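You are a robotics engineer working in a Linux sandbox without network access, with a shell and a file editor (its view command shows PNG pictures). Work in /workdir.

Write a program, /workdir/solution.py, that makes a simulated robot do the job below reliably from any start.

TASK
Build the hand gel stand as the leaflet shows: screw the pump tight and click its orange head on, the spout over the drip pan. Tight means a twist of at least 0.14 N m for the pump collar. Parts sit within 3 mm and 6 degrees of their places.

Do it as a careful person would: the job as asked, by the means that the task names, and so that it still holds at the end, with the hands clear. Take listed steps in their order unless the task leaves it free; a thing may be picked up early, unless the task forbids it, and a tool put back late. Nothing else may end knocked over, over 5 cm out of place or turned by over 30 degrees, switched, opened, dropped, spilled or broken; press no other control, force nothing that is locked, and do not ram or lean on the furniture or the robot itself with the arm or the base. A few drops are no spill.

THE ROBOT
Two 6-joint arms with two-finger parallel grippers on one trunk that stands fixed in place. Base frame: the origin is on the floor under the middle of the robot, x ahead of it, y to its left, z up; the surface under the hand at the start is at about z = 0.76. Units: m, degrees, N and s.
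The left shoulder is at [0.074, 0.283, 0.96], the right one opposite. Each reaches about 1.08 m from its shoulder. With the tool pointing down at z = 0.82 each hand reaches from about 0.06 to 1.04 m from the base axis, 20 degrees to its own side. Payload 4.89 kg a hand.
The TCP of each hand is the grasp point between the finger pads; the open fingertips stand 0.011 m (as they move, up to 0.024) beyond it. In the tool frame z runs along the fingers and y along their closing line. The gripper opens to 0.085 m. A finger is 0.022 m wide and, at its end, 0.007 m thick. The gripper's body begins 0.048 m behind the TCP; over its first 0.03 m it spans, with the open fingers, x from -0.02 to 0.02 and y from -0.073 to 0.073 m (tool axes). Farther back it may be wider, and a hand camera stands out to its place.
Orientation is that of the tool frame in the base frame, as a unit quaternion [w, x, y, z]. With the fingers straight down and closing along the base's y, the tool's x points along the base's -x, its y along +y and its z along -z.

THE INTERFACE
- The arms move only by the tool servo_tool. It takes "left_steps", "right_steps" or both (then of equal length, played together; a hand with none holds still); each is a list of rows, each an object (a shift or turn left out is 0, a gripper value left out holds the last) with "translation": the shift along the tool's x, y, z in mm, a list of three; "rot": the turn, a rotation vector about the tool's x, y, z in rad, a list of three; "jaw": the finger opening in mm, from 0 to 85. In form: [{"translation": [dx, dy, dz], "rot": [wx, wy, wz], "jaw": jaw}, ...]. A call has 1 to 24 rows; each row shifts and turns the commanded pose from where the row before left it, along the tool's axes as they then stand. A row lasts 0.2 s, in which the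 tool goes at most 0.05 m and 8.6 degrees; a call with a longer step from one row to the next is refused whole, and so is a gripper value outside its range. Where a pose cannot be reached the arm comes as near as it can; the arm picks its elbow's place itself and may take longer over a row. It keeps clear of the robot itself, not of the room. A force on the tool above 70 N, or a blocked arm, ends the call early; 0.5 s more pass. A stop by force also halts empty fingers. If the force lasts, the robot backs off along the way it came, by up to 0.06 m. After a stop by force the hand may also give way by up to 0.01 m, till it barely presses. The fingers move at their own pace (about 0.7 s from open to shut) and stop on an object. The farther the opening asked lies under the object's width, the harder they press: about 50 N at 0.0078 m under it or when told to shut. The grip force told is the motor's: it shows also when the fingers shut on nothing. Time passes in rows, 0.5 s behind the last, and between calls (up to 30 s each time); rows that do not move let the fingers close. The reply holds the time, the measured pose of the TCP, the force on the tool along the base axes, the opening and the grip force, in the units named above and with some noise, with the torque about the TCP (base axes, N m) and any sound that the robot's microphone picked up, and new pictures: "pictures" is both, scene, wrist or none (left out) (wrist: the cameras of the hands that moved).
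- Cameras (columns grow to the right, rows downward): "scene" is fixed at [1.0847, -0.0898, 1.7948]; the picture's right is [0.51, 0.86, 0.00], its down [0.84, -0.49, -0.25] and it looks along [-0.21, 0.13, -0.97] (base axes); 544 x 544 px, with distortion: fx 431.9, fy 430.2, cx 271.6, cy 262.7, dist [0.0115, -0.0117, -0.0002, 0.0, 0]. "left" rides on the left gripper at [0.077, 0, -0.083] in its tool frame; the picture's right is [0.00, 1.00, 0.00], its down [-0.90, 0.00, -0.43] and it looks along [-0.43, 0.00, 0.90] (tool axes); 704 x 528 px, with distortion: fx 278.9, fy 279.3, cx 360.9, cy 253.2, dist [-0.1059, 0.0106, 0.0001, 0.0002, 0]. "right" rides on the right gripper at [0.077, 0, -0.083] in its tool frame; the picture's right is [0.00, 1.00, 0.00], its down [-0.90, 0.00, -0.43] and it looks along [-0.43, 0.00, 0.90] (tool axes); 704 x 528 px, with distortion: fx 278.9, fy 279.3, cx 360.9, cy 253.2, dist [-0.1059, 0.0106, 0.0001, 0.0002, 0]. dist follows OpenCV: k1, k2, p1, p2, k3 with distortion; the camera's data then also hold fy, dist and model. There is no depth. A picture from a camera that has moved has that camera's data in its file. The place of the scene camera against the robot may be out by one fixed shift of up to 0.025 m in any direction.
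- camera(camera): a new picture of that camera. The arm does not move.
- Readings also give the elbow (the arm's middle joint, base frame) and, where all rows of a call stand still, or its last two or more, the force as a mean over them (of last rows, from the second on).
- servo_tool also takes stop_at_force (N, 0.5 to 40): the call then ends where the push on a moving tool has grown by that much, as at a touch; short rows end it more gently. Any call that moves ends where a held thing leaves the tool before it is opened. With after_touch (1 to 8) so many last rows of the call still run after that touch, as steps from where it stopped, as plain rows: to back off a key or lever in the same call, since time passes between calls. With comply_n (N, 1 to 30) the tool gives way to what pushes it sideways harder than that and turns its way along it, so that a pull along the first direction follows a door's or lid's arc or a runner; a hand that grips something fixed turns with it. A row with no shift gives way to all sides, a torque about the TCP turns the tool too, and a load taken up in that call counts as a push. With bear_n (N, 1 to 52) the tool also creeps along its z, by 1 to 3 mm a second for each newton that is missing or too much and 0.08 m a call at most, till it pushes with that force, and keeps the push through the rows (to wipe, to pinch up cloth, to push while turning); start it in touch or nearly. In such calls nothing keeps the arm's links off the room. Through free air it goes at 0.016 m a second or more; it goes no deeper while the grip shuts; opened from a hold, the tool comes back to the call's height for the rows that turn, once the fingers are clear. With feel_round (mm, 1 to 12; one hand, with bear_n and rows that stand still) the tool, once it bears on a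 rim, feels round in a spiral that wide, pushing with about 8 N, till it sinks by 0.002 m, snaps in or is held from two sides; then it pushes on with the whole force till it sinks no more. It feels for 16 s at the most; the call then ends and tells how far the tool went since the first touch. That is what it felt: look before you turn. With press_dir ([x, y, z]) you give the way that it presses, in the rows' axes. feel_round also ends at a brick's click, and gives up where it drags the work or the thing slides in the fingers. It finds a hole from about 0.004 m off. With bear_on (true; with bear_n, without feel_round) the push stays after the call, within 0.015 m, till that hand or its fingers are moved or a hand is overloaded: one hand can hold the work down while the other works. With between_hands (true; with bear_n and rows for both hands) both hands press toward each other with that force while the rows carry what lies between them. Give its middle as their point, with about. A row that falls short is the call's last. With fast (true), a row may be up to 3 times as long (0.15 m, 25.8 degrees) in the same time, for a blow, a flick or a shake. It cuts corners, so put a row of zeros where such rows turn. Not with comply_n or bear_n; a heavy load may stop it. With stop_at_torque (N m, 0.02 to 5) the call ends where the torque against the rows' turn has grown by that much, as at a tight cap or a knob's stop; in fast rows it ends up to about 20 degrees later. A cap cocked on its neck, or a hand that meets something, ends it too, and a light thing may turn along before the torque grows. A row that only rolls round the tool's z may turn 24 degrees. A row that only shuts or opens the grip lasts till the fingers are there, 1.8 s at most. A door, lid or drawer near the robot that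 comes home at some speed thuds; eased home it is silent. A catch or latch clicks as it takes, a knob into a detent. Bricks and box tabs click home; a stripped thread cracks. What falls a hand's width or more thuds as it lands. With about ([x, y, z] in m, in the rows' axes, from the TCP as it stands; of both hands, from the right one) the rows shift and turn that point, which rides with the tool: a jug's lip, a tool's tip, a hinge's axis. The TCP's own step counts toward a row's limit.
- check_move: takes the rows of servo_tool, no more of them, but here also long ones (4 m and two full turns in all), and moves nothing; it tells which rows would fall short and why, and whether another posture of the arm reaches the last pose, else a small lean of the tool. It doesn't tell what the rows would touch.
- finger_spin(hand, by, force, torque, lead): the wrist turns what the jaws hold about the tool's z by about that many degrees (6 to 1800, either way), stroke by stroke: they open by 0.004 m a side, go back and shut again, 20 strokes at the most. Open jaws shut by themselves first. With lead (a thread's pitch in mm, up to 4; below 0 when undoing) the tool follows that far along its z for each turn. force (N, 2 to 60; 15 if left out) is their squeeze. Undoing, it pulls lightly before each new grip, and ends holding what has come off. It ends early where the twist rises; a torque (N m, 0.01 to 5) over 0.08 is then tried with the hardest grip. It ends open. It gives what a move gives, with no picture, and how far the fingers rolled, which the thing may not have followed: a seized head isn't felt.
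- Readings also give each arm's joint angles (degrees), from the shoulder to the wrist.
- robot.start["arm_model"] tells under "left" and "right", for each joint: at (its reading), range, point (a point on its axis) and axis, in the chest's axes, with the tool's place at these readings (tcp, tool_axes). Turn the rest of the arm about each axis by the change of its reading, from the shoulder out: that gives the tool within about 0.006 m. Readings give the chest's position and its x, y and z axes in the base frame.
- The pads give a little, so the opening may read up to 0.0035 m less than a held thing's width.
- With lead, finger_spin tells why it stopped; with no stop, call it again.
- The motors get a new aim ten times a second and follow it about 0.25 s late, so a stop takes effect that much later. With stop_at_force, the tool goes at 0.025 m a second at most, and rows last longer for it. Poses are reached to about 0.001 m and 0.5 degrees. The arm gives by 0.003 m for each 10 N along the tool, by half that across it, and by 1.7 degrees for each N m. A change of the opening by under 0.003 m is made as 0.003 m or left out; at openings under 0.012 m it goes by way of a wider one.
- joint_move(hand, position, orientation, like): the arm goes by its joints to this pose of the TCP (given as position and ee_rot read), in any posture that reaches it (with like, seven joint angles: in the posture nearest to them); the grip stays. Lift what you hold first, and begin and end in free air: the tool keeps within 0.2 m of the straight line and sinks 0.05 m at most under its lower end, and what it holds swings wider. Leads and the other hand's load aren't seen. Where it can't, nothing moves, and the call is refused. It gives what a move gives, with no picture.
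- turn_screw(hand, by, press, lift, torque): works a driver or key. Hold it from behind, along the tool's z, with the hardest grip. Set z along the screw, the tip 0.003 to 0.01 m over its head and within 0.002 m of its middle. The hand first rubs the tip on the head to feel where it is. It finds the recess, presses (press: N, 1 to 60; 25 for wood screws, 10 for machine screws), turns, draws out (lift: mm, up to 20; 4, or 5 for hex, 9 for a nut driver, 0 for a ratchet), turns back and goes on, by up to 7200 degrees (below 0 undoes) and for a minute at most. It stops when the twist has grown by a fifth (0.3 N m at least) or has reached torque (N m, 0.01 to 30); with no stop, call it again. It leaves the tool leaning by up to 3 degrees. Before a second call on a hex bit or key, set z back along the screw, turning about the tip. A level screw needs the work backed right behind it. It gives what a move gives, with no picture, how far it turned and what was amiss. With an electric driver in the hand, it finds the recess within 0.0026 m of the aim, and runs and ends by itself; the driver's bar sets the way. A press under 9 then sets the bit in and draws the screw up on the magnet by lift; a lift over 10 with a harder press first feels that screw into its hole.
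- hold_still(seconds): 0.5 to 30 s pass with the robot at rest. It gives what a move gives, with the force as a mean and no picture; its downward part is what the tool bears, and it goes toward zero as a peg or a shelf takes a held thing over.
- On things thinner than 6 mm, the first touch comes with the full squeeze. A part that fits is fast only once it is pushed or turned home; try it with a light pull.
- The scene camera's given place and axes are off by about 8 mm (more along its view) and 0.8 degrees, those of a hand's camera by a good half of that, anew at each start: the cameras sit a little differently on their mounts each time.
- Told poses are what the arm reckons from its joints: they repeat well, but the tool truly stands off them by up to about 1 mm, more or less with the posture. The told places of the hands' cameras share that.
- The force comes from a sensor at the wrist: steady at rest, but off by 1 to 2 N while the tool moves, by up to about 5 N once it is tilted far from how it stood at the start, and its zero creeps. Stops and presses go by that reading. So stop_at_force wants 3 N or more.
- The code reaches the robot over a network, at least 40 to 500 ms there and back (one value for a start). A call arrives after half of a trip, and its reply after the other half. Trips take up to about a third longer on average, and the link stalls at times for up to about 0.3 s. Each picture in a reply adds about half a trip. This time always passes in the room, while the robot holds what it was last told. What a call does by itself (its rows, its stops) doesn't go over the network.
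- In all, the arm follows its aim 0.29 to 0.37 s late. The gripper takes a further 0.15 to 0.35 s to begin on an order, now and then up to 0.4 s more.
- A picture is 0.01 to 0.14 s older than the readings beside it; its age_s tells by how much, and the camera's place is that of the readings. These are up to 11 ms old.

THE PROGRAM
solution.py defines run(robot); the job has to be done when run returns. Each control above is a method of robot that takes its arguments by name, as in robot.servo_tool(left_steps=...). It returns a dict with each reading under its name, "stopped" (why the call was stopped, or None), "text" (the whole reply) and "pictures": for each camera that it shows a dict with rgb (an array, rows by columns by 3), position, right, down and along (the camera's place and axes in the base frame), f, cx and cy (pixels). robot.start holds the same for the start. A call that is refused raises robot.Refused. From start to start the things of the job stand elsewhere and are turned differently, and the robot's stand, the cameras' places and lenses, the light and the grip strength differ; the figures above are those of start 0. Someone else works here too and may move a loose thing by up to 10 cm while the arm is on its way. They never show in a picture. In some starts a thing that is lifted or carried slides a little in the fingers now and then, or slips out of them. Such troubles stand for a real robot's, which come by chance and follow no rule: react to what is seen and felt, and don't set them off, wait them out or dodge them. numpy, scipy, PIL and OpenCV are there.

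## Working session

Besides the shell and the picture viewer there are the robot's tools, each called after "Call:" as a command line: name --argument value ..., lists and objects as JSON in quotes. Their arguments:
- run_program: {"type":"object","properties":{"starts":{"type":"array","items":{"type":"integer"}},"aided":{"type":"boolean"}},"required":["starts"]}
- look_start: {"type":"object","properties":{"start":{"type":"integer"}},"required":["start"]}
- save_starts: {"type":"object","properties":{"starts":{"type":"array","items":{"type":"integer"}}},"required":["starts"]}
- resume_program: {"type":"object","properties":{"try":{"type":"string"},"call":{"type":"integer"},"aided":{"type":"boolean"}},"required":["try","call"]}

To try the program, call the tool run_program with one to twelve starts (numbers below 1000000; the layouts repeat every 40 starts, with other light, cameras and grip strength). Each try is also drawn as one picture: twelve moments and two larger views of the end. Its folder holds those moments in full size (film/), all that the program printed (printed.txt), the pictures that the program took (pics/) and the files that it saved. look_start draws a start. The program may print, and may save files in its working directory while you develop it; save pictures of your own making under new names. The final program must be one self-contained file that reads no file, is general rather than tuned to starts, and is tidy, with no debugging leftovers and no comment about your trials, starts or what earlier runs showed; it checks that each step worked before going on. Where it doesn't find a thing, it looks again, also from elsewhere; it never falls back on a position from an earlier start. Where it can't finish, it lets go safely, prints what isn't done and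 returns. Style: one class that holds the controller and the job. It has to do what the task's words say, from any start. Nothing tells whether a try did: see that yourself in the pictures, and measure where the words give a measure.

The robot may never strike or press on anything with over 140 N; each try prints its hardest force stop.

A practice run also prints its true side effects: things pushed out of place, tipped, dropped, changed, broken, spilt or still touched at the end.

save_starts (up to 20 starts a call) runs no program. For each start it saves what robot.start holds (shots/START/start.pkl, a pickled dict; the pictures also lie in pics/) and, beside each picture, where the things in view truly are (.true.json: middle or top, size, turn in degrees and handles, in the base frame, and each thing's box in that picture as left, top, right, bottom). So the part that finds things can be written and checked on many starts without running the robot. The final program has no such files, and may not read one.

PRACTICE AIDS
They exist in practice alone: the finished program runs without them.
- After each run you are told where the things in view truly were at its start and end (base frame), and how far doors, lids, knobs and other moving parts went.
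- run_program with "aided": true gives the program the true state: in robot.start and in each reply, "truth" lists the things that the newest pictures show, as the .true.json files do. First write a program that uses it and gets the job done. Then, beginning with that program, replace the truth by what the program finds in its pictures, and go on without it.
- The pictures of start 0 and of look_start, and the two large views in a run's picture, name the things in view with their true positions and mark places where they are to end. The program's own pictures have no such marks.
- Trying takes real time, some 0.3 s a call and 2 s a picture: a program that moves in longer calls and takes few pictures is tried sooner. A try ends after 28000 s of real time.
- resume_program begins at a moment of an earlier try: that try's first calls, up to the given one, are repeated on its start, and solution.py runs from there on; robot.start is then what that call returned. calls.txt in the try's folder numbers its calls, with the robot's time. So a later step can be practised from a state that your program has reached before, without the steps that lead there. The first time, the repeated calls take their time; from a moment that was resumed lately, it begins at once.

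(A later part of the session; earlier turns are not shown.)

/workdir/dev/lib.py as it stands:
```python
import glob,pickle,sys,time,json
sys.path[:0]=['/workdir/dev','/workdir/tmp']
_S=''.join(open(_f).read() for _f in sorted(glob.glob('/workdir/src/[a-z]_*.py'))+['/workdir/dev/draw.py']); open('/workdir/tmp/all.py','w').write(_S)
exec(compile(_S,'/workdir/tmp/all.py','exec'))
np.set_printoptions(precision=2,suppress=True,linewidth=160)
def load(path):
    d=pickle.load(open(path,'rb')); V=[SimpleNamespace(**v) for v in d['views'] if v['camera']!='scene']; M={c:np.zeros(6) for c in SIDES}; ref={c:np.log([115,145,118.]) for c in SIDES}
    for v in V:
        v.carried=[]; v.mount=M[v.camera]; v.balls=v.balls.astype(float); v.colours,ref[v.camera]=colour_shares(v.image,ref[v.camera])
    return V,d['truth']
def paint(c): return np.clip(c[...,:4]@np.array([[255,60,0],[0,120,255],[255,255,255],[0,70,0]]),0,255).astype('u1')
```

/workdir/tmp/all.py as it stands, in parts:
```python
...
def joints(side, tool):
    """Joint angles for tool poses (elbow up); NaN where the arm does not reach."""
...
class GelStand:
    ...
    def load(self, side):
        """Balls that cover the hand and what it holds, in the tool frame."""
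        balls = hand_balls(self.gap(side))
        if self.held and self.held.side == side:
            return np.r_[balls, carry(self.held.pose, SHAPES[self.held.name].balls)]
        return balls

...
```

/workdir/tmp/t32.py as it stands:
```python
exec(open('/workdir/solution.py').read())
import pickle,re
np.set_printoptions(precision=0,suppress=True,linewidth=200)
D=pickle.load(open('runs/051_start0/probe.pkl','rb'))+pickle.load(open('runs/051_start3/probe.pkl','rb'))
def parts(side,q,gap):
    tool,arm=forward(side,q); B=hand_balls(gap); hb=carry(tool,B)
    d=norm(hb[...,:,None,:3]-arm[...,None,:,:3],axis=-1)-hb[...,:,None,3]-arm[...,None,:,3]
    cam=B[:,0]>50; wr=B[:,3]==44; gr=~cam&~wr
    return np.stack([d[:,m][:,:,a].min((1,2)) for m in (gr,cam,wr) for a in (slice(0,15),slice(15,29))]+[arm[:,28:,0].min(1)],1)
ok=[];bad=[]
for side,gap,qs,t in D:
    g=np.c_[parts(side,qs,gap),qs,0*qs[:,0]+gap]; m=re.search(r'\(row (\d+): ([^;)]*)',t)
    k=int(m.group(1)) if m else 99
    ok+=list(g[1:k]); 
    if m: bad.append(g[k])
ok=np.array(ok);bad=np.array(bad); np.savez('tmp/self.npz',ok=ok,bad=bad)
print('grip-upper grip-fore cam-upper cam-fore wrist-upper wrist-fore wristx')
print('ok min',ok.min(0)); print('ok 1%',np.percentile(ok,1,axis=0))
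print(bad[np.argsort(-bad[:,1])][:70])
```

```bash
cd /workdir; cat > tmp/t33.py <<'E'
exec(open('/workdir/tmp/t32.py').read().split('ok=[]')[0])
import glob
R=[]
for f in glob.glob('runs/04[2349]*/views/*.pkl'):
    d=pickle.load(open(f,'rb')); q=joints(d['camera'],d['tool'])
    if np.isnan(q[0]): continue
    R.append(np.r_[parts(d['camera'],q[None],d['gap'])[0],q,d['gap']])
R=np.array(R); print(len(R)); print(np.percentile(R,(0,.1,1,5,50,95,99,99.9,100),axis=0))
print((R[:,:4]<20).mean(0)*1000); print(R[np.argsort(R[:,3])[:8]]); print(R[np.argsort(R[:,6])[:8]])
E
python tmp/t33.py; cat tmp/plan_all.sh tmp/t3.py
```

```text
7254
[[ 191.    0.  114.  -49.  175.    7.   53.  -47.  -35.   14.    1.   21. -170.    0.]
 [ 218.   18.  214.    1.  204.   24.   96.  -37.  -25.   15.   37.   26. -169.    0.]
 [ 259.   35.  276.   33.  232.   35.  305.  -23.   -5.   17.   51.   34. -167.    2.]
 [ 300.   62.  302.   82.  267.   50.  396.  -11.   17.   24.   68.   48. -153.    3.]
 [ 384.  133.  387.  130.  332.   66.  623.   13.   44.   61.  107.   90.    6.   39.]
 [ 436.  190.  447.  204.  344.   68.  779.   40.   64.  111.  161.  125.  143.   85.]
 [ 443.  203.  461.  219.  344.   68.  812.   47.   69.  128.  182.  140.  162.   85.]
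 [ 447.  211.  468.  225.  344.   68.  834.   50.   74.  144.  194.  151.  169.   85.]
 [ 448.  219.  469.  229.  344.   68.  848.   50.   79.  150.  200.  161.  170.   85.]]
[0. 2. 0. 6.]
[[218.  29. 244. -49. 239.   7. 639.  34.  68.  24.   1. 161.   0.  33.]
 [352.  56. 348.  -7. 344.  33. 689.  18.  60.  54.  88. 142. -59.  40.]
 [352.  57. 347.  -7. 344.  33. 689.  18.  60.  54.  89. 142. -59.  40.]
 [391.  74. 347.  -4. 336.  41. 496.  32.  45.  81. 109. 135. -49.  46.]
 [394.  71. 352.  -4. 333.  40. 502.  29.  43.  84. 113. 135. -53.  33.]
 [362.  53. 355.  -3. 343.  32. 684.  16.  56.  60.  94. 143. -63.  30.]
 [362.  52. 356.  -3. 344.  32. 686.  16.  56.  60.  94. 143. -63.  30.]
 [423.  70. 350.   1. 312.  41. 442.  35.  36.  87. 135. 135. -26.  32.]]
[[ 251.  117.  170.  107.  186.   67.   53.   38.  -35.  150.  165.   96.    5.   85.]
 [ 254.  116.  173.  107.  187.   67.   54.   38.  -35.  150.  166.   97.    6.   85.]
 [ 281.   65.  229.   86.  227.   51.   69.   47.  -23.  143.  160.  125.   35.   30.]
 [ 290.   63.  241.   85.  233.   50.   73.   49.  -20.  142.  160.  126.   36.   30.]
 [ 191.   85.  275.  120.  192.   62.   74.   38.  -25.  150.  154.  110. -147.   85.]
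 [ 191.   85.  275.  121.  193.   62.   74.   37.  -26.  150.  154.  110. -148.   85.]
 [ 192.   85.  276.  121.  193.   62.   75.   38.  -25.  150.  154.  110. -148.   85.]
 [ 296.   69.  243.   87.  229.   53.   96.   43.  -19.  142.  164.  122.   31.   46.]]
export OMP_NUM_THREADS=1 OPENBLAS_NUM_THREADS=1
A="$@"; [ -z "$A" ] && A=$(seq 0 39)
P1=""; P2=""; i=0; for k in $A; do if [ $((i%2)) = 0 ]; then P1="$P1 lay/start$k"; else P2="$P2 lay/start$k"; fi; i=$((i+1)); done
(python tmp/t3.py $P1 > tmp/o1.txt 2>&1 &  python tmp/t3.py $P2 > tmp/o2.txt 2>&1; wait); cat tmp/o1.txt tmp/o2.txt | sort -n
exec(open('/workdir/dev/lib.py').read())
import sys
class R: pass
r=R(); r.start=pickle.load(open('shots/0/start.pkl','rb'))
J=GelStand(r); J.unseen=None
def setup(path):
    J.things=pickle.load(open(path+'/found.pkl','rb')); J.state=dict(r.start); J.tight=False; J.built=[]
    for side,s in SIDES.items():
        J.state[side+'_position']=[.4,-.56*s,1.2]
if __name__=='__main__':
  for path in sys.argv[1:]:
    setup(path); line=path.split('start')[1]+':'; t0=time.time()
    def plan(name,aside=False):
        global line
        for _ in range(3):
            if leg:=J.plan(name,aside): return leg
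            o,w=J.obstruction(name); line+='[%s %s]'%(o[:2],w)
            if w:
                sw=[(SHAPES['easel'],J.leaflet_slid(x)) for x in (0,w)]
                for n in J.loose():
                    if clearance(carry(J.things[n],SHAPES[n].balls),sw,floor=0).min()<8: line+='[%s]'%n[:2]; J.things[n]=plan(n,True).goal
                J.things['leaflet']=J.leaflet_slid(w)
            else: J.things[o]=J.plan(o,True).goal
        raise RuntimeError
    for name in J.in_the_way_later():
        try: leg=plan(name,True); J.things[name]=leg.goal; line+=' (%s%s%d)'%(name[:2],leg.side[0].upper(),leg.cost)
        except RuntimeError: line+=' (%sfail)'%name[:2]
    for name in PARTS:
        line+=' '+name[:2]
        try:
            for k in range(4):
                leg=plan(name); J.things[name]=leg.goal
                line+='%s%s%d'%('>' if k else '',leg.side[0].upper(),leg.cost)
                if leg.final: break
        except RuntimeError as e: line+='FAIL'
        J.built.append(name)
        J.things[name]=J.seat(name)
        try:
            if name=='pump': line+=' sc'+J.from_above(apply(J.seat('pump'),24.7*Z),43.8,np.linspace(-35,35,6),'pump')[0][0].upper(); J.tight=True; J.things[name]=J.seat(name)
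            if name=='head': line+=' pr'+J.from_above(apply(J.seat('head'),18.4*Z),0,[],'head',turn(Y,np.array([0,-10,10,-20,20]))@pose(9*np.outer([0,-1,1,-1,1],X)-fingertip(0)*Z))[0][0].upper()
        except RuntimeError: line+=' TOPFAIL'
    print(line,'%.0fs'%(time.time()-t0),flush=True)
  import resource; print('rss',resource.getrusage(resource.RUSAGE_SELF).ru_maxrss//1024)
```

```bash
cd /workdir; cat runs/049_start109/printed.txt | cut -c1-200 | head -30; grep -v "^\[.*  hold\|MARK" runs/049_start109/log.txt | cut -c1-220 | sed -n 1,70p
```

```text
At the post: the post is not in the hand.
At the post: the post is not in the hand.
At the post: the left arm did not get through: None.
At the post: not found: post.
At the post: not found: post.
At the post: not found: post.
At the post: not found: post.
At the post: not found: post.
At the post: not found: post.
At the post: not found: post.
At the post: not found: post.
At the post: not found: post.
At the post: not found: post.
At the post: not found: post.
Stopped: the post could not be fitted.
Not fitted: post, cradle, sleeve, bottle, ring, pump, head, sign.
[40 106]   recognise post True 0.87
[59 187] survey {'left': [3.1, -2.6, -5.0, -0.2, 0.2, 0.3], 'right': [1.3, -4.3, -11.2, -0.3, 0.1, 0.4]} err[0.3 0.5 0.5]
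[59 187] early []
[64 200]   locate pan right 0.89/1226 [ 916.7 -363.9  767.6] moved 1.1 tilt 8.0 err[ 0.1  0.2 -0.3]
[67 208]   leg pan right final w 2.7 cost 13 tilt 13>15 last 0.93/656 all 0.89 [ 0.1 -0.1  0.4  0.  -0.3  0. ]
[77 228]   measure 2 | foot 0.77/903 [-0.3  0.1  0. ] err[-0.1  0.6  0.5]
[79 230]   measure 3 | foot 0.78/1157 [ 0.1  0.1 -0. ] err[0.  0.6 0.5]
[84 243]   lower pan aside [0. 0.] h -0.0 off [-0.4  0.5] F [-1.6  1.1  0. ] stop
[90 255]   measure 2 | foot 0.91/644 [-0.4 -0.3  0. ] err[-0.4  0.3  0.5] | pan 0.87/1213 [-0.6 -0.1 -0.   0.1  0.2  0. ] err[0.1 0.1 0.3]
[90 255] CHECK pan True [ 0.6 -0.   0.2]
[95 267]   locate grid right 0.80/2223 [ 662.4 -461.   765.5] moved 0.4 tilt 6.8 err[ 0.1 -0.1 -0.3]
[98 274]   leg grid right final w 4.0 cost 10 tilt 7>0 last 0.77/1004 all 0.79 [-0.1  0.1  0.1  0.2  0.1 -0. ]
[108 294]   measure 2 | foot 0.82/857 [-0.1  0.2  0. ] err[-0.5  0.5  0.5] | pan 0.93/1243 [-0.6 -0.  -0.   0.1 -0.1 -0.1] err[-0.1  0.4  0.3]
[110 297]   measure 3 | foot 0.80/1281 [0.1 0.1 0. ] err[-0.5  0.6  0.5] | pan 0.92/1405 [-0.6 -0.1 -0.1  0.3 -0.  -0.1] err[-0.1  0.5  0.3]
[115 312]   lower grid aside [0. 0.] h 0.3 off [ 0.3 -0.5] F [-0.9 -0.2  1.1] stop
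[121 324]   measure 2 | foot 0.92/722 [ 0.5 -0.2 -0.1] err[-0.   0.3  0.6] | grid 0.73/1909 [-0.6 -0.4 -0.2 -0.1  0.1 -0.1] err[0.4 0.8 0.1]
[121 324] CHECK grid True [ 0.7 -0.2  0.2]
[127 340]   locate post right 0.82/659 [ 644.6 -279.6  770.6] moved 0.8 tilt 0.1 err[-0.3  0.2 -0.4]
[130 348]   leg post right final w 19.8 cost 9 tilt 0>0 last 0.71/138 all 0.82 [-0.2  0.1  0.7  0.  -0.  -0.1]
[134 359] STOPPED stopped in row 10 (right hand): the held thing left the tool; the commanded pose is now the measured one
[134 359] TROUBLE the post is not in the hand ['install', 'pick', 'line', 'follow']
[134 359] LOSE post [ 644.4 -280.4  816. ] err[ 0.2 -0.2 45. ]
[137 367]   recognise post False 0.00
[174 464]   recognise post True 0.68
[174 464] FOUND post [ 644.9 -279.7  815.8] err[-0.2  0.3 44.8]
[182 485]   locate post left 0.61/773 [ 645.6 -279.3  815.9] moved 0.9 tilt 0.1 err[ 0.6  0.6 44.9]
[185 494]   leg post left final w 19.8 cost 12 tilt 15>15 last 0.66/197 all 0.62 [-0.1  0.1 -0.1 -0.   0.  -0.1]
[189 505] TROUBLE the post is not in the hand ['install', 'pick', 'line', 'follow']
[189 505] LOSE post [ 646.  -280.3  860.1] err[ 1.1 -0.1 89.1]
[192 515]   recognise post False 0.00
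[227 611]   recognise post False 0.49
[229 647]   recognise post False 0.00
[229 647]   recognise post False 0.00
[267 744]   recognise post False 0.57
[269 780]   recognise post False 0.00
[269 780]   recognise post False 0.00
[309 883]   recognise post False 0.48
[311 920]   recognise post False 0.00
[311 920]   recognise post False 0.00
[344 1005]   recognise post False 0.61
[345 1040]   recognise post False 0.00
[345 1040]   recognise post False 0.00
[378 1128]   recognise post False 0.54
[380 1165]   recognise post False 0.00
[380 1165]   recognise post False 0.00
[411 1243]   recognise post False 0.54
[411 1243] FOUND post [811.7 234.7 766.1] err[165.9 609.7 -99. ]
[417 1288] LOSE post [811.7 234.7 766.1] err[165.9 609.7 -99. ]
[417 1288]   recognise post False 0.44
[419 1310]   recognise post False 0.00
[457 1405]   recognise post False 0.55
[460 1445]   recognise post False 0.00
[460 1445] TROUBLE not found: post ['install', 'pick', 'locate', 'locate', 'search', 'search']
[460 1445]   recognise post False 0.00
[497 1541]   recognise post False 0.49
[499 1576]   recognise post False 0.00
[499 1576]   recognise post False 0.00
[536 1674]   recognise post False 0.47
[539 1714]   recognise post False 0.00
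[539 1714]   recognise post False 0.00
[573 1798]   recognise post False 0.47
[574 1834]   recognise post False 0.00
[574 1834]   recognise post False 0.00
[610 1930]   recognise post False 0.51
[611 1963]   recognise post False 0.00
[611 1963]   recognise post False 0.00
[641 2045]   recognise post False 0.48
[643 2082]   recognise post False 0.00
[643 2082] END cpu 562 rss 353 ['pan', 'grid']
```

```bash
cd /workdir; cat src/d_find.py
```

```text
def soft(value, width):
    return 0.5 + 0.5 * np.tanh(value / width)


def colour_shares(image, reference):
    """How much (of 255) each pixel has of each of the colours, judged against the green of the board.
    Returns that green too; the reference stands in for it where the picture shows little of the board."""
    light = np.log(cv2.GaussianBlur(image.astype(np.float32), (0, 0), 0.8) + 6)
    red, blue = light[..., 0] - light[..., 1], light[..., 2] - light[..., 1]
    board = (red < -0.08) & (blue < 0) & (red + blue < -0.22) & (light[..., 1] > 3.8)
    if board.mean() > 0.02:
        reference = np.median(light[board], axis=0)
    light = light - reference.astype(np.float32)
    red, blue, bright = light[..., 0] - light[..., 1], light[..., 2] - light[..., 1], light.mean(2)
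    glow = light[..., 0] + red + blue  # an orange part is brighter and less yellow than the wood around it
    nearby = cv2.medianBlur(np.clip(128 + 50 * glow[::4, ::4], 128, 255).astype(np.uint8), 27)
    glow = glow - (cv2.resize(nearby.astype(np.float32), glow.shape[::-1]) - 128) / 50
    cool = soft(blue - 0.5 * red - 0.24, 0.07)
    navy = cool * soft(blue + 0.6 * red - 0.3, 0.06)
    orange = soft(red - 0.43, 0.06) * soft(glow - 0.22, 0.12)
    neutral = soft(red + blue - 0.16, 0.07) * soft(0.22 - abs(red - blue), 0.07)
    white, grey = neutral * soft(bright + 0.45, 0.2), neutral * soft(bright + 1, 0.2)
    green = soft(0.14 - np.hypot(red, blue), 0.04) * soft(bright + 1.1, 0.2)
    shares = np.dstack([navy, orange, white, green, np.minimum(white + cool - navy, 1), grey])
    return (255 * shares + 0.5).astype(np.uint8), reference


def colour_room(views, low, high, step, obstacles):
    """For each colour and each cell of a box, how surely the views show that colour there."""
    counts = np.ceil((np.array(high) - low) / step / 4).astype(int)
    shares, fine = np.zeros((GREY + 1, *4 * counts), np.float32), step * lattice(*[np.arange(4) - 1.5] * 3)
    for x in range(counts[0]):
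        slab = low + step * (4 * lattice(x, range(counts[1]), range(counts[2])) + 1.5)
        total, weight = np.zeros((len(slab), len(fine), GREY + 1)), np.full((len(slab), 1, 1), 0.3)
        for view in views:
            if (seen := in_sight(view, slab, obstacles)).any():
                near = np.minimum(350 / norm(slab[seen] - view.told[:3, 3], axis=1), 1.4)[:, None, None] ** 2
                pixels = project(view, apply(inv(eye_of(view)), slab[seen, None] + fine))
                total[seen] += near * sample(view.colours, pixels) / 255
                weight[seen] += near
        total = (total / weight).reshape(*counts[1:], 4, 4, 4, -1).transpose(5, 2, 0, 3, 1, 4)
        shares[:, 4 * x:4 * x + 4] = total.reshape(GREY + 1, 4, *4 * counts[1:]) ** 2
    return SimpleNamespace(low=np.array(low), step=step, shares=shares)


def make_probes(colour, inner, outer):
    """Points where a colour should be and points where it should not, with weights that add up to 1 and -1."""
    groups = [np.random.default_rng(0).permutation(points)[:150] for points in (inner, outer)]
    weights = [np.full(len(points), sign / len(points)) for points, sign in zip(groups, (1, -1))]
    return SimpleNamespace(colour=colour, points=np.concatenate(groups), weights=np.concatenate(weights, dtype='f4'))


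def probes_of(shape, up):
    """Probes in a shape's skin and beside it, as it is seen from above."""
    mine = (shape.skin_colour == shape.tint) | (shape.tint == LABEL)
    outer, nudges = shape.skin + 7 * shape.normal, 3 * np.r_[np.eye(3), -np.eye(3)]
    beside = ~np.any([hidden(shape, 1e5 * up, outer - 200 * up + nudge) for nudge in nudges], 0)
    return make_probes(shape.tint, (shape.skin - shape.normal)[mine], outer[beside])


def colour_fit(room, probes, poses):
    """How well the probes, at each of the poses, fit the colours in the room."""
    cells = np.moveaxis((apply(poses, probes.points) - room.low) / room.step, -1, 0)
    return map_coordinates(room.shares[probes.colour], cells, order=1, mode='nearest') @ probes.weights


def search_colours(room, probes, turns, spots, count):
    """The poses, of the turns at the spots, in which the probes best fit the colours in the room; best first."""
    points = apply(turns, probes.points)
    reach = norm(points, axis=2).max()
    cells, offsets = (np.round(some / room.step).astype(int) for some in (spots - room.low, points))
    before = np.maximum(-cells.min(0) - offsets.min((0, 1)), 0)
    after = np.maximum(cells.max(0) + offsets.max((0, 1)) + 1 - room.shares.shape[1:], 0)
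    padded = np.pad(room.shares[probes.colour], np.c_[before, after], 'edge')
    strides = np.array(padded.strides) // padded.itemsize
    first = (cells + before) @ strides
    scores = np.array([padded.ravel()[first[:, None] + offset] @ probes.weights for offset in offsets @ strides])
    found = []
    for _ in range(count):
        k, at = np.unravel_index(scores.argmax(), scores.shape)
        found.append(pose(spots[at]) @ turns[k])
        alike = norm(points - points[k], axis=2).mean(1) < reach / 4
        scores[np.ix_(alike, norm(spots - spots[at], axis=1) < reach / 3)] = -1
    return found


def ground(things, points):
    """The height of the table, or of the board, foot or scale on it, under the points."""
    height = np.full(points.shape[:-1], TABLE)
    for name, frame in (('board', 'board'), ('foot', 'foot'), ('beside', 'board')):
        centre, half = SHAPES[name].centre[0], SHAPES[name].half[0]
        over = (abs(apply(inv(things[frame]), points) - centre)[..., :2] < half[:2]).all(-1)
        height = np.where(over, np.maximum(height, things[frame][2, 3] + centre[2] + half[2]), height)
    return height


def relief(things, names):
    """A function that tells how high the ground, with these parts on it, is under points."""
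    def cells(points):
        return tuple(np.moveaxis(np.clip(points[..., :2] / 5 + 300, 0, 599).astype(int), -1, 0))

    tops = np.zeros((600, 600))
    for name in names:
        skin = apply(things[name], SHAPES[name].skin)
        np.maximum.at(tops, cells(skin), skin[:, 2])
    tops = cv2.dilate(tops, np.ones((3, 3)))
    return lambda points: np.maximum(ground(things, points), tops[cells(points)])


def grounded(shape, T, things):
    """The pose set down on the ground, if it is nearly there."""
    points = apply(T, shape.edge)
    gap = np.percentile(points[:, 2] - ground(things, points), 1)
    return pose(-gap * Z) @ T if abs(gap) < 4 else T


def resting(shape, up, yaws):
    """Turns of a shape that lies on the origin's level with this direction up, its middle over the origin."""
    T = align(up, Z)
    T = pose(-apply(T, shape.middle) * (1, 1, 0) - apply(T, shape.edge)[:, 2].min() * Z) @ T
    return turn(Z, np.asarray(yaws, float)) @ T


def nestle(room, probes, shape, T, floor):
    """Shifts, turns and tilts a shape on the floor till it lies low and fits the colours best."""
    random = np.random.default_rng(0)
    rim = random.permutation(shape.edge)[:120]
    for size in (1, 1, 0.8, 0.6, 0.5, 0.4, 0.3):
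        steps = random.normal(0, size, (70, 6)) * (3, 3, 0, 8, 8, 8) * (random.random((70, 6)) < 0.6)
        middle = pose(apply(T, shape.middle))
        tries = middle @ twist(np.r_[np.zeros((1, 6)), steps]) @ inv(middle) @ T
        points = apply(tries, rim)
        tries[:, 2, 3] += (floor(points) - points[..., 2]).max(1)
        scores = colour_fit(room, probes, tries)
        best = np.argmax(scores - 0.5 * apply(tries, shape.middle)[:, 2] / shape.radius)
        T = tries[best]
    return SimpleNamespace(pose=T, probes=probes, colour=scores[best])


def same_place(name, A, B, within):
    """Whether two poses of a part are nearly the same, its symmetries aside."""
    corners = lattice(*np.c_[SHAPES[name].low, SHAPES[name].high])
    return norm(apply(A @ PARTS[name].same, corners) - apply(B, corners), axis=2).mean(1).min() < within


def clearest(views, shape, T, obstacles, count):
    """The views that show most of a thing."""
    points = apply(T, shape.balls[:, :3])
    worth = [in_sight(view, points, obstacles).sum() / norm(view.told[:3, 3] - points[0]) for view in views]
    return [views[k] for k in np.argsort(worth)[::-1][:count]]


def fit_part(shape, T, views, obstacles, rough):
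    """Fits a part to the pictures: a rough pose first by the outline of its colour."""
    if rough:
        found = guess(shape, T, (5, 5, 4, 10, 10, 10))
        fit_edges([found], views, obstacles, (10, 6, 4), by_colour=True)
        T = found.pose
    found = guess(shape, T, (3, 3, 3, 5, 5, 5))
    fit_edges([found], views, obstacles, (3, 2, 2))
    return found


def evidence(found):
    """How much edge a fit explains beyond chance.  Undersides are plain and fit easily, so they count less."""
    return found.seen * (found.match - 0.45) * (0.5 if found.pose[2, 2] < -0.5 else 1)


def polish(shape, T, views, obstacles):
    """Fits a part from several starts near a pose, also turned over and set level, and keeps the best fit."""
    random, middle, up = np.random.default_rng(0), pose(shape.middle), T[2, :3]
    flips = twist(np.c_[np.zeros((4, 3)), 180 * np.eye(4, 3, -1)])
    if abs(up).max() < 0.999:
        flips = np.r_[flips, align(np.where(abs(up) == abs(up).max(), up, 0), up) @ flips]
    flips = middle @ flips @ inv(middle)
    fits = [fit_part(shape, T @ flip, views, obstacles, rough) for flip in flips for rough in (False, True)]
    for size in (1, 0.7, 0.5):
        best = max(fits, key=evidence)
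        nudges = middle @ twist(random.normal(0, size, (2, 6)) * (2, 2, 2, 4, 4, 4)) @ inv(middle)
        fits += [fit_part(shape, best.pose @ nudge, views, obstacles, False) for nudge in nudges]
    return max(fits, key=evidence)


def find_part(name, room, views, things, fallen):
    """The best fit of a part in the room, or None.  A fallen part may lean any way, and lie on other parts."""
    shape, rough = SHAPES[name], []
    floor = relief(things, PARTS.keys() & things.keys() if fallen else ())
    ups, each, most = (np.r_[PARTS[name].rests, ALL_ROUND], 2, 24) if fallen else (PARTS[name].rests, 6, 9)
    obstacles = [(SHAPES[other], T) for other, T in things.items()]
    shares = cv2.dilate(room.shares[shape.tint].max(2), np.ones((5, 5)))
    spots = np.argwhere(shares[::2, ::2] > 0.3) * 2 * room.step + room.low[:2]
    spots = np.c_[spots, floor(np.pad(spots, ((0, 0), (0, 1))))]
    taken = obstacles + [(SHAPES['beside'], things['board']), (SHAPES['easel'], things['leaflet'])]
    spots = spots[clearance(np.pad(spots + 8 * Z, ((0, 0), (0, 1))), taken) > 2]
    spots = np.r_[spots, spots[spots[:, 2] == TABLE] + BOARD * Z]  # a part may jut out over the board's edge
    if not len(spots):
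        return None
    for up in ups:
        probes = probes_of(shape, up)
        rough += [nestle(room, probes, shape, T, floor)
                  for T in search_colours(room, probes, resting(shape, up, range(0, 360, 12)), spots, each)]
    fits, tried = [], []
    for start in sorted(rough, key=lambda start: -start.colour):
        near = [T for T in tried if norm(apply(T, shape.middle) - apply(start.pose, shape.middle)) < shape.radius]
        if len(tried) < most and len(near) < most / 3 and not any(same_place(name, start.pose, T, 6) for T in near):
            tried.append(start.pose)
            found = fit_part(shape, start.pose, clearest(views, shape, start.pose, obstacles, 5), obstacles, True)
            fits.append((found.match + 0.5 * colour_fit(room, start.probes, found.pose), found.pose))
    T = max(fits, key=lambda pair: pair[0])[1]
    found = polish(shape, T, clearest(views, shape, T, obstacles, 5), obstacles)
    return found if np.median(clearance(carry(found.pose, shape.balls), taken)) > -2 else None


def find_parts(names, views, things, points, least):
    """The poses of those of the parts that show, with at least this match, on the stretch of table under the points."""
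    things = dict(things)
    room = colour_room(views, np.r_[points.min(0)[:2], TABLE + 1], np.r_[points.max(0)[:2], TABLE + 155], 3,
                       [(SHAPES[name], T) for name, T in things.items() if name not in PARTS])

    def blank(shape, T):
        middle, reach = (apply(T, shape.middle) - room.low) / room.step, (shape.radius + 10) / room.step
        spans = [np.flatnonzero(abs(np.arange(count) - at) < reach) for count, at in zip(room.shares.shape[1:], middle)]
        cells = np.stack(np.meshgrid(*spans), -1).reshape(-1, 3)
        x, y, z = cells[distance(shape, apply(inv(T), room.low + room.step * cells)) <= 7].T
        room.shares[:, x, y, z] = 0

    for name in PARTS.keys() & things.keys():
        blank(SHAPES[name], things[name])
    rounds = zip(np.maximum((0.72, 0.62, 0.62, 0), least), (False, False, True, False))
    for wanted, fallen in dict.fromkeys(rounds):
        for name in [name for name in names if name not in things]:
            best = find_part(name, room, views, things, fallen)
            if best and best.match > wanted and best.seen > 100:
                things[name] = best.pose
                blank(best.shape, best.pose)
    return {name: things[name] for name in names if name in things}


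def find_board(views):
    """The poses of the board and the foot on it, with how well they match the pictures; measures the cameras too."""
    room = colour_room(views, (250, -700, TABLE + BOARD), (1300, 700, TABLE + BOARD + 1), 5, [])
    green = cv2.morphologyEx((room.shares[GREEN, :, :, 0] > 0.25).astype(np.uint8), cv2.MORPH_OPEN, np.ones((4, 4)))
    patches = cv2.findContours(green, cv2.RETR_EXTERNAL, cv2.CHAIN_APPROX_SIMPLE)[0]
    if not patches:
        return None
    largest = max(cv2.contourArea(patch) for patch in patches)
    large = [patch for patch in patches if cv2.contourArea(patch) > largest / 8]
    (y, x), (wide, high), angle = cv2.minAreaRect(np.concatenate(large))
    tries = []
    for flip in (0, 180):
        T = pose((room.low[0] + 5 * x, room.low[1] + 5 * y, TABLE)) @ turn(Z, flip - angle + 90 * (high > wide))
        guesses = [guess(SHAPES['board'], T, (10, 10, 0.2, 0.05, 0.05, 2)),
                   guess(SHAPES['foot'], T @ pose((-50, 0, BOARD)), (8, 8, 0.2, 0.05, 0.05, 3))]
        for view in views:
            view.mount[:] = 0
        fit_edges(guesses, views, [], (12, 8, 5, 3, 2, 2), calibrate=True)
        tries.append((guesses, [view.mount.copy() for view in views]))
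    guesses, mounts = max(tries, key=lambda tried: sum(g.match for g in tried[0]))
    for view, mount in zip(views, mounts):
        view.mount[:] = mount
    return guesses


def find_leaflet(views, board):
    """The leaflet leans back behind the board; its lower half shows best against the table."""
    spots = apply(board, lattice(np.arange(-360, -150, 6), np.arange(-280, 281, 6), 0))
    room = colour_room(views, spots.min(0) - (150, 270, 0), spots.max(0) + (150, 270, 150), 6, [])
    heights = np.arange(8, 150, 12)
    rim = np.r_[lattice(0, (-222, -235, 222, 235), heights), lattice((12, 24), np.arange(-200, 201, 16), -6)]
    sheet = np.r_[lattice(0, (-198, -185, 185, 198), heights), lattice(0, np.arange(-180, 181, 20), (10, 25, 90))]
    turns = pose(rotation=board[:3, :3]) @ turn(Z, np.arange(-15, 16, 3.0)) @ turn(Y, -27)
    T = search_colours(room, make_probes(WHITE, sheet, rim), turns, spots, 1)[0]
    found = guess(SHAPES['leaflet'], T, (8, 8, 0.5, 0.2, 0.2, 2), pose(T[:3, 3]))
    fit_edges([found], views, [], (8, 6, 4, 3))
    return found
```

```bash
cd /workdir; cat runs/049_start115/printed.txt | cut -c1-200 | head -30; grep -n "ring" runs/049_start115/log.txt | cut -c1-220 | sed -n 1,70p; tail -5 runs/049_start115/log.txt | cut -c1-200; cat tmp/t17.py; cat tmp/u1.py; cat tmp/v1.py
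```

```text
At the pan: the pan is not in the hand.
At the ring: the ring is not in the hand.
At the ring: room had to be made for the ring.
At the ring: room had to be made for the ring.
At the ring: room had to be made for the ring.
At the ring: room had to be made for the ring.
At the ring: there is no way to take the ring and fit it.
At the ring: there is no way to take the ring and fit it.
At the ring: there is no way to take the ring and fit it.
At the ring: there is no way to take the ring and fit it.
At the ring: there is no way to take the ring and fit it.
At the ring: there is no way to take the ring and fit it.
At the ring: there is no way to take the ring and fit it.
At the ring: there is no way to take the ring and fit it.
At the ring: there is no way to take the ring and fit it.
Stopped: the ring could not be fitted.
Not fitted: ring, pump, head, sign.
91:[320 828] MARK ring
92:[326 841]   locate ring right 0.90/997 [ 623.5 -314.8  770.9] moved 0.4 tilt 0.4 err[-0.2 -0.2 -0.4]
93:[329 847]   leg ring right final w 29.6 cost 16 tilt 30>30 last 0.78/485 all 0.86 [-0.1  0.1  0.1  0.3  0.   0. ]
94:[334 857]   hold ring gap 29.9/18 | 0.86/393 [-0.2  0.1 -0.2 -0.  -0.3  0.1] | 0.85/393 [-0.   0.2 -0.5 -0.1 -0.3  0.1] err[ 0.3  0.2 -0.3]
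97:[335 860] TROUBLE the ring is not in the hand ['install', 'insert', 'line_up', 'photograph', 'travel', 'follow']
98:[335 860] LOSE ring [ 737.7 -129.1  994.5] err[ -5.   63.9 227.2]
99:[356 916]   recognise ring False 0.22
100:[356 916] FOUND ring [ 735.7 -179.8  793. ] err[-0.9 -0.3 -0.3]
101:[356 916] MARK ring
102:[361 941]   locate ring right 0.89/859 [ 735.8 -179.8  792.9] moved 0.2 tilt 167.9 err[-0.8 -0.3 -0.5]
108:[382 1022] TROUBLE room had to be made for the ring ['install', 'pick']
109:[382 1022] MARK ring
110:[386 1038]   locate ring right 0.90/890 [ 736.  -179.9  792.9] moved 0.5 tilt 167.8 err[-0.6 -0.4 -0.6]
116:[405 1112] TROUBLE room had to be made for the ring ['install', 'pick']
117:[405 1112] MARK ring
118:[410 1134]   locate ring right 0.86/875 [ 735.8 -179.8  792.9] moved 0.7 tilt 167.9 err[-0.7 -0.3 -0.6]
124:[428 1217] TROUBLE room had to be made for the ring ['install', 'pick']
125:[428 1217] MARK ring
130:[433 1238]   locate ring right 0.85/848 [ 735.7 -179.9  792.9] moved 0.5 tilt 167.8 err[-0.9 -0.4 -0.6]
136:[456 1332] TROUBLE room had to be made for the ring ['install', 'pick']
137:[456 1332] MARK ring
138:[463 1361]   locate ring right 0.85/847 [ 735.6 -179.9  792.8] moved 0.8 tilt 167.9 err[-1.  -0.5 -0.6]
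139:[463 1361] TROUBLE there is no way to take the ring and fit it ['install', 'pick', 'make_room', 'obstruction']
140:[463 1361] MARK ring
141:[467 1394]   locate ring right 0.89/895 [ 735.9 -179.8  792.9] moved 0.3 tilt 167.9 err[-0.7 -0.3 -0.6]
142:[467 1394] TROUBLE there is no way to take the ring and fit it ['install', 'pick', 'make_room', 'obstruction']
143:[467 1394] MARK ring
144:[471 1425]   locate ring right 0.88/900 [ 736.  -180.   792.8] moved 0.3 tilt 168.0 err[-0.6 -0.6 -0.5]
145:[471 1425] TROUBLE there is no way to take the ring and fit it ['install', 'pick', 'make_room', 'obstruction']
146:[471 1425] MARK ring
147:[476 1460]   locate ring right 0.89/856 [ 735.8 -180.   792.9] moved 0.3 tilt 167.8 err[-0.8 -0.4 -0.5]
148:[476 1460] TROUBLE there is no way to take the ring and fit it ['install', 'pick', 'make_room', 'obstruction']
149:[476 1460] MARK ring
150:[481 1493]   locate ring right 0.88/848 [ 735.9 -179.8  792.8] moved 0.1 tilt 168.1 err[-0.7 -0.4 -0.5]
151:[481 1493] TROUBLE there is no way to take the ring and fit it ['install', 'pick', 'make_room', 'obstruction']
152:[481 1493] MARK ring
153:[486 1526]   locate ring right 0.90/850 [ 735.9 -179.9  792.8] moved 0.1 tilt 168.1 err[-0.7 -0.5 -0.5]
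154:[486 1526] TROUBLE there is no way to take the ring and fit it ['install', 'pick', 'make_room', 'obstruction']
155:[486 1526] MARK ring
156:[491 1560]   locate ring right 0.85/845 [ 735.8 -179.9  792.9] moved 0.1 tilt 167.9 err[-0.8 -0.4 -0.6]
157:[491 1560] TROUBLE there is no way to take the ring and fit it ['install', 'pick', 'make_room', 'obstruction']
158:[491 1560] MARK ring
159:[496 1595]   locate ring right 0.88/904 [ 736.  -179.9  792.8] moved 0.2 tilt 168.0 err[-0.6 -0.5 -0.5]
160:[496 1595] TROUBLE there is no way to take the ring and fit it ['install', 'pick', 'make_room', 'obstruction']
161:[496 1595] MARK ring
162:[500 1626]   locate ring right 0.88/904 [ 735.8 -180.   792.8] moved 0.2 tilt 168.0 err[-0.8 -0.6 -0.5]
163:[500 1626] TROUBLE there is no way to take the ring and fit it ['install', 'pick', 'make_room', 'obstruction']
[496 1595] MARK ring
[500 1626]   locate ring right 0.88/904 [ 735.8 -180.   792.8] moved 0.2 tilt 168.0 err[-0.8 -0.6 -0.5]
[500 1626] TROUBLE there is no way to take the ring and fit it ['install', 'pick', 'make_room', 'obstruction']
[500 1626] MARK put back
[501 1648] END cpu 518 rss 308 ['pan', 'grid', 'post', 'cradle', 'sleeve', 'bottle']
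exec(open('/workdir/tmp/t3.py').read().split("if __name__")[0])
path,name,tag=sys.argv[1:4]; setup(path)
for n in PARTS:
    if n==name: break
    J.things[n]=J.seat(n)
G=make_grasps(name,len(sys.argv)>5); T,rise=(J.things[name],0) if tag=='start' else (J.seat(name),PARTS[name].rise)
tools=((T@PARTS[name].same)[:,None]@G.tool).reshape(-1,4,4); W=np.tile(G.width,len(PARTS[name].same))
ok=(tools[:,2,2]<0.05)&(abs(tools[:,2,1])<.8); print(path[-8:],name,tag,T[:3,3],'axisY',T[:3,1],len(G.tool),ok.sum())
who={id(s):n for n,s in SHAPES.items()}; rows=[]
for side in SIDES:
    ob=J.obstacles(side,name); checks=[(0,0,0),(0,0,1),(0,50,1)]+[(u,0,0) for u in np.arange(max(rise+20,LIFT),5,-22)]
    reach=np.array([~np.isnan(joints(side,pose(u*Z)@tools@pose(-b*Z))[:,0]) for u,b,w in checks])&ok
    print(' ',side,'reach',reach.sum(1),reach.all(0).sum())
    for k in np.flatnonzero(reach.all(0)):
        worst=(99,)
        for u,b,w in checks:
            P=pose(u*Z)@tools[k]@pose(-b*Z); hb=hand_balls(opening_for(W[k]) if w else W[k]); B=np.r_[carry(P,hb),forward(side,joints(side,P))[1]]; need=np.where(np.arange(len(B))<FINGER_BALLS,1.8,4)
            g=clearance(B,ob)-need
            if g.min()<worst[0]:
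                j=g.argmin(); o=[who[id(s)] for s,x in ob if clearance(B[[j]],[(s,x)],floor=0)[0]-need[j]<g.min()+.01]
                worst=(round(g.min(),1),side,W[k],'tilt',angle_between(tools[k,:3,2],-Z).round(),'at',(inv(T)@tools[k])[:3,3].round(),(int(u),b,w),o or 'table',hb[j].round() if j<len(hb) else f'arm{j-len(hb)}')
        rows.append(worst)
for r_ in sorted(rows,key=lambda r:-r[0])[:int(sys.argv[4]) if len(sys.argv)>4 else 5]: print('   ',*r_)
exec(open('/workdir/dev/lib.py').read())
import os
def job(run,n=None):
    ns=sorted(int(f[6:-4]) for f in os.listdir(run) if f.startswith('state_')); n=ns[-1] if n is None else max(k for k in ns if k<=n)
    d=pickle.load(open(f'{run}/state_{n}.pkl','rb')); J=GelStand.__new__(GelStand); J.__dict__.update(d); J.grasps=GR; return J
def view(run,n):
    d=pickle.load(open(f'{run}/views/{n}.pkl','rb')); v=SimpleNamespace(**d); v.image=cv2.imdecode(v.image,1); v.balls=v.balls.astype(float); v.carried=[(SHAPES[a],b) for a,b in v.carried]
    v.colours,_=colour_shares(v.image,np.log([115,145,118.])); return v
GR={n:make_grasps(n) for n in PARTS}
exec(open('/workdir/tmp/u1.py').read())
run,a,b=sys.argv[1],int(sys.argv[2]),int(sys.argv[3])
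ns=[n for n in sorted(int(f[:-4]) for f in os.listdir(run+'/views')) if a<=n<=b][:6]
ims=[]
for n in ns:
    v=view(run,n); im=cv2.resize(v.image[...,::-1].copy(),(470,352)); cv2.putText(im,str(n),(5,20),0,.7,(0,0,255),2); ims.append(im)
while len(ims)%3: ims.append(ims[0]*0)
cv2.imwrite('tmp/o.png',np.vstack([np.hstack(ims[k:k+3]) for k in range(0,len(ims),3)]))
```

```bash
cd /workdir; python tmp/v1.py runs/049_start115 357 410; sed -n 102,136p runs/049_start115/log.txt | grep -v "  hold" | cut -c1-200; cat dev/lib.py
```

```text
[361 941]   locate ring right 0.89/859 [ 735.8 -179.8  792.9] moved 0.2 tilt 167.9 err[-0.8 -0.3 -0.5]
[361 941] MARK aside pump
[366 977]   locate pump right 0.74/545 [ 870.9 -230.4  776.9] moved 1.0 tilt 90.3 err[-0.3 -0.4 -0. ]
[370 992]   leg pump right STAGE [ 573.3 -254.8  787.6] up [1. 0. 0.] w 10.0 cost 27 tilt 15>15 last 0.88/289 all 0.80 [-0.3 -0.2  0.1 -0.   0.4 -0. ]
[382 1022] TROUBLE room had to be made for the ring ['install', 'pick']
[382 1022] MARK ring
[386 1038]   locate ring right 0.90/890 [ 736.  -179.9  792.9] moved 0.5 tilt 167.8 err[-0.6 -0.4 -0.6]
[386 1038] MARK aside sign
[391 1074]   locate sign right 0.77/1193 [ 754.7 -335.   770.7] moved 0.8 tilt 0.3 err[-0.5 -0.1 -0.9]
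[394 1086]   leg sign right STAGE [ 659.5 -355.1  770.5] up [0. 0. 1.] w 5.0 cost 18 tilt 0>0 last 0.73/529 all 0.77 [-0.4  0.1  0.1 -0.  -0.   0.1]
[405 1112] TROUBLE room had to be made for the ring ['install', 'pick']
[405 1112] MARK ring
[410 1134]   locate ring right 0.86/875 [ 735.8 -179.8  792.9] moved 0.7 tilt 167.9 err[-0.7 -0.3 -0.6]
[410 1134] MARK aside pump
[414 1174]   locate pump right 0.85/536 [ 574.2 -252.7  787.5] moved 1.5 tilt 90.3 err[-0.5  0.1 -0.5]
[417 1192]   leg pump right STAGE [ 579.  -241.   787.6] up [1. 0. 0.] w 33.8 cost 28 tilt 4>0 last 0.90/270 all 0.87 [-0.1 -0.   0.1 -0.   0.2 -0. ]
[428 1217] TROUBLE room had to be made for the ring ['install', 'pick']
[428 1217] MARK ring
[433 1238] LOSE pump [ 579.5 -241.2  787.2] err[ 1.1  5.  -0.8]
[433 1238]   review low ['pump 0.32/400']
[433 1238]   recognise pump False 0.32
[433 1238] FOUND pump [ 577.9 -246.2  787.5] err[-0.6 -0.1 -0.4]
[433 1238]   locate ring right 0.85/848 [ 735.7 -179.9  792.9] moved 0.5 tilt 167.8 err[-0.9 -0.4 -0.6]
[433 1238] MARK aside pump
[441 1290]   locate pump left 0.80/540 [ 578.6 -245.9  787.4] moved 0.8 tilt 89.9 err[ 0.1  0.3 -0.6]
[444 1304]   leg pump left STAGE [607.  152.7 787.7] up [1. 0. 0.] w 33.8 cost 32 tilt 2>0 last 0.88/270 all 0.82 [ 0.1  0.   0.2 -0.   0.1  0. ]
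[456 1332] TROUBLE room had to be made for the ring ['install', 'pick']
import glob,pickle,sys,time,json
sys.path[:0]=['/workdir/dev','/workdir/tmp']
_S=''.join(open(_f).read() for _f in sorted(glob.glob('/workdir/src/[a-z]_*.py'))+['/workdir/dev/draw.py']); open('/workdir/tmp/all.py','w').write(_S)
exec(compile(_S,'/workdir/tmp/all.py','exec'))
np.set_printoptions(precision=2,suppress=True,linewidth=160)
def load(path):
    d=pickle.load(open(path,'rb')); V=[SimpleNamespace(**v) for v in d['views'] if v['camera']!='scene']; M={c:np.zeros(6) for c in SIDES}; ref={c:np.log([115,145,118.]) for c in SIDES}
    for v in V:
        v.carried=[]; v.mount=M[v.camera]; v.balls=v.balls.astype(float); v.colours,ref[v.camera]=colour_shares(v.image,ref[v.camera])
    return V,d['truth']
def paint(c): return np.clip(c[...,:4]@np.array([[255,60,0],[0,120,255],[255,255,255],[0,70,0]]),0,255).astype('u1')
```

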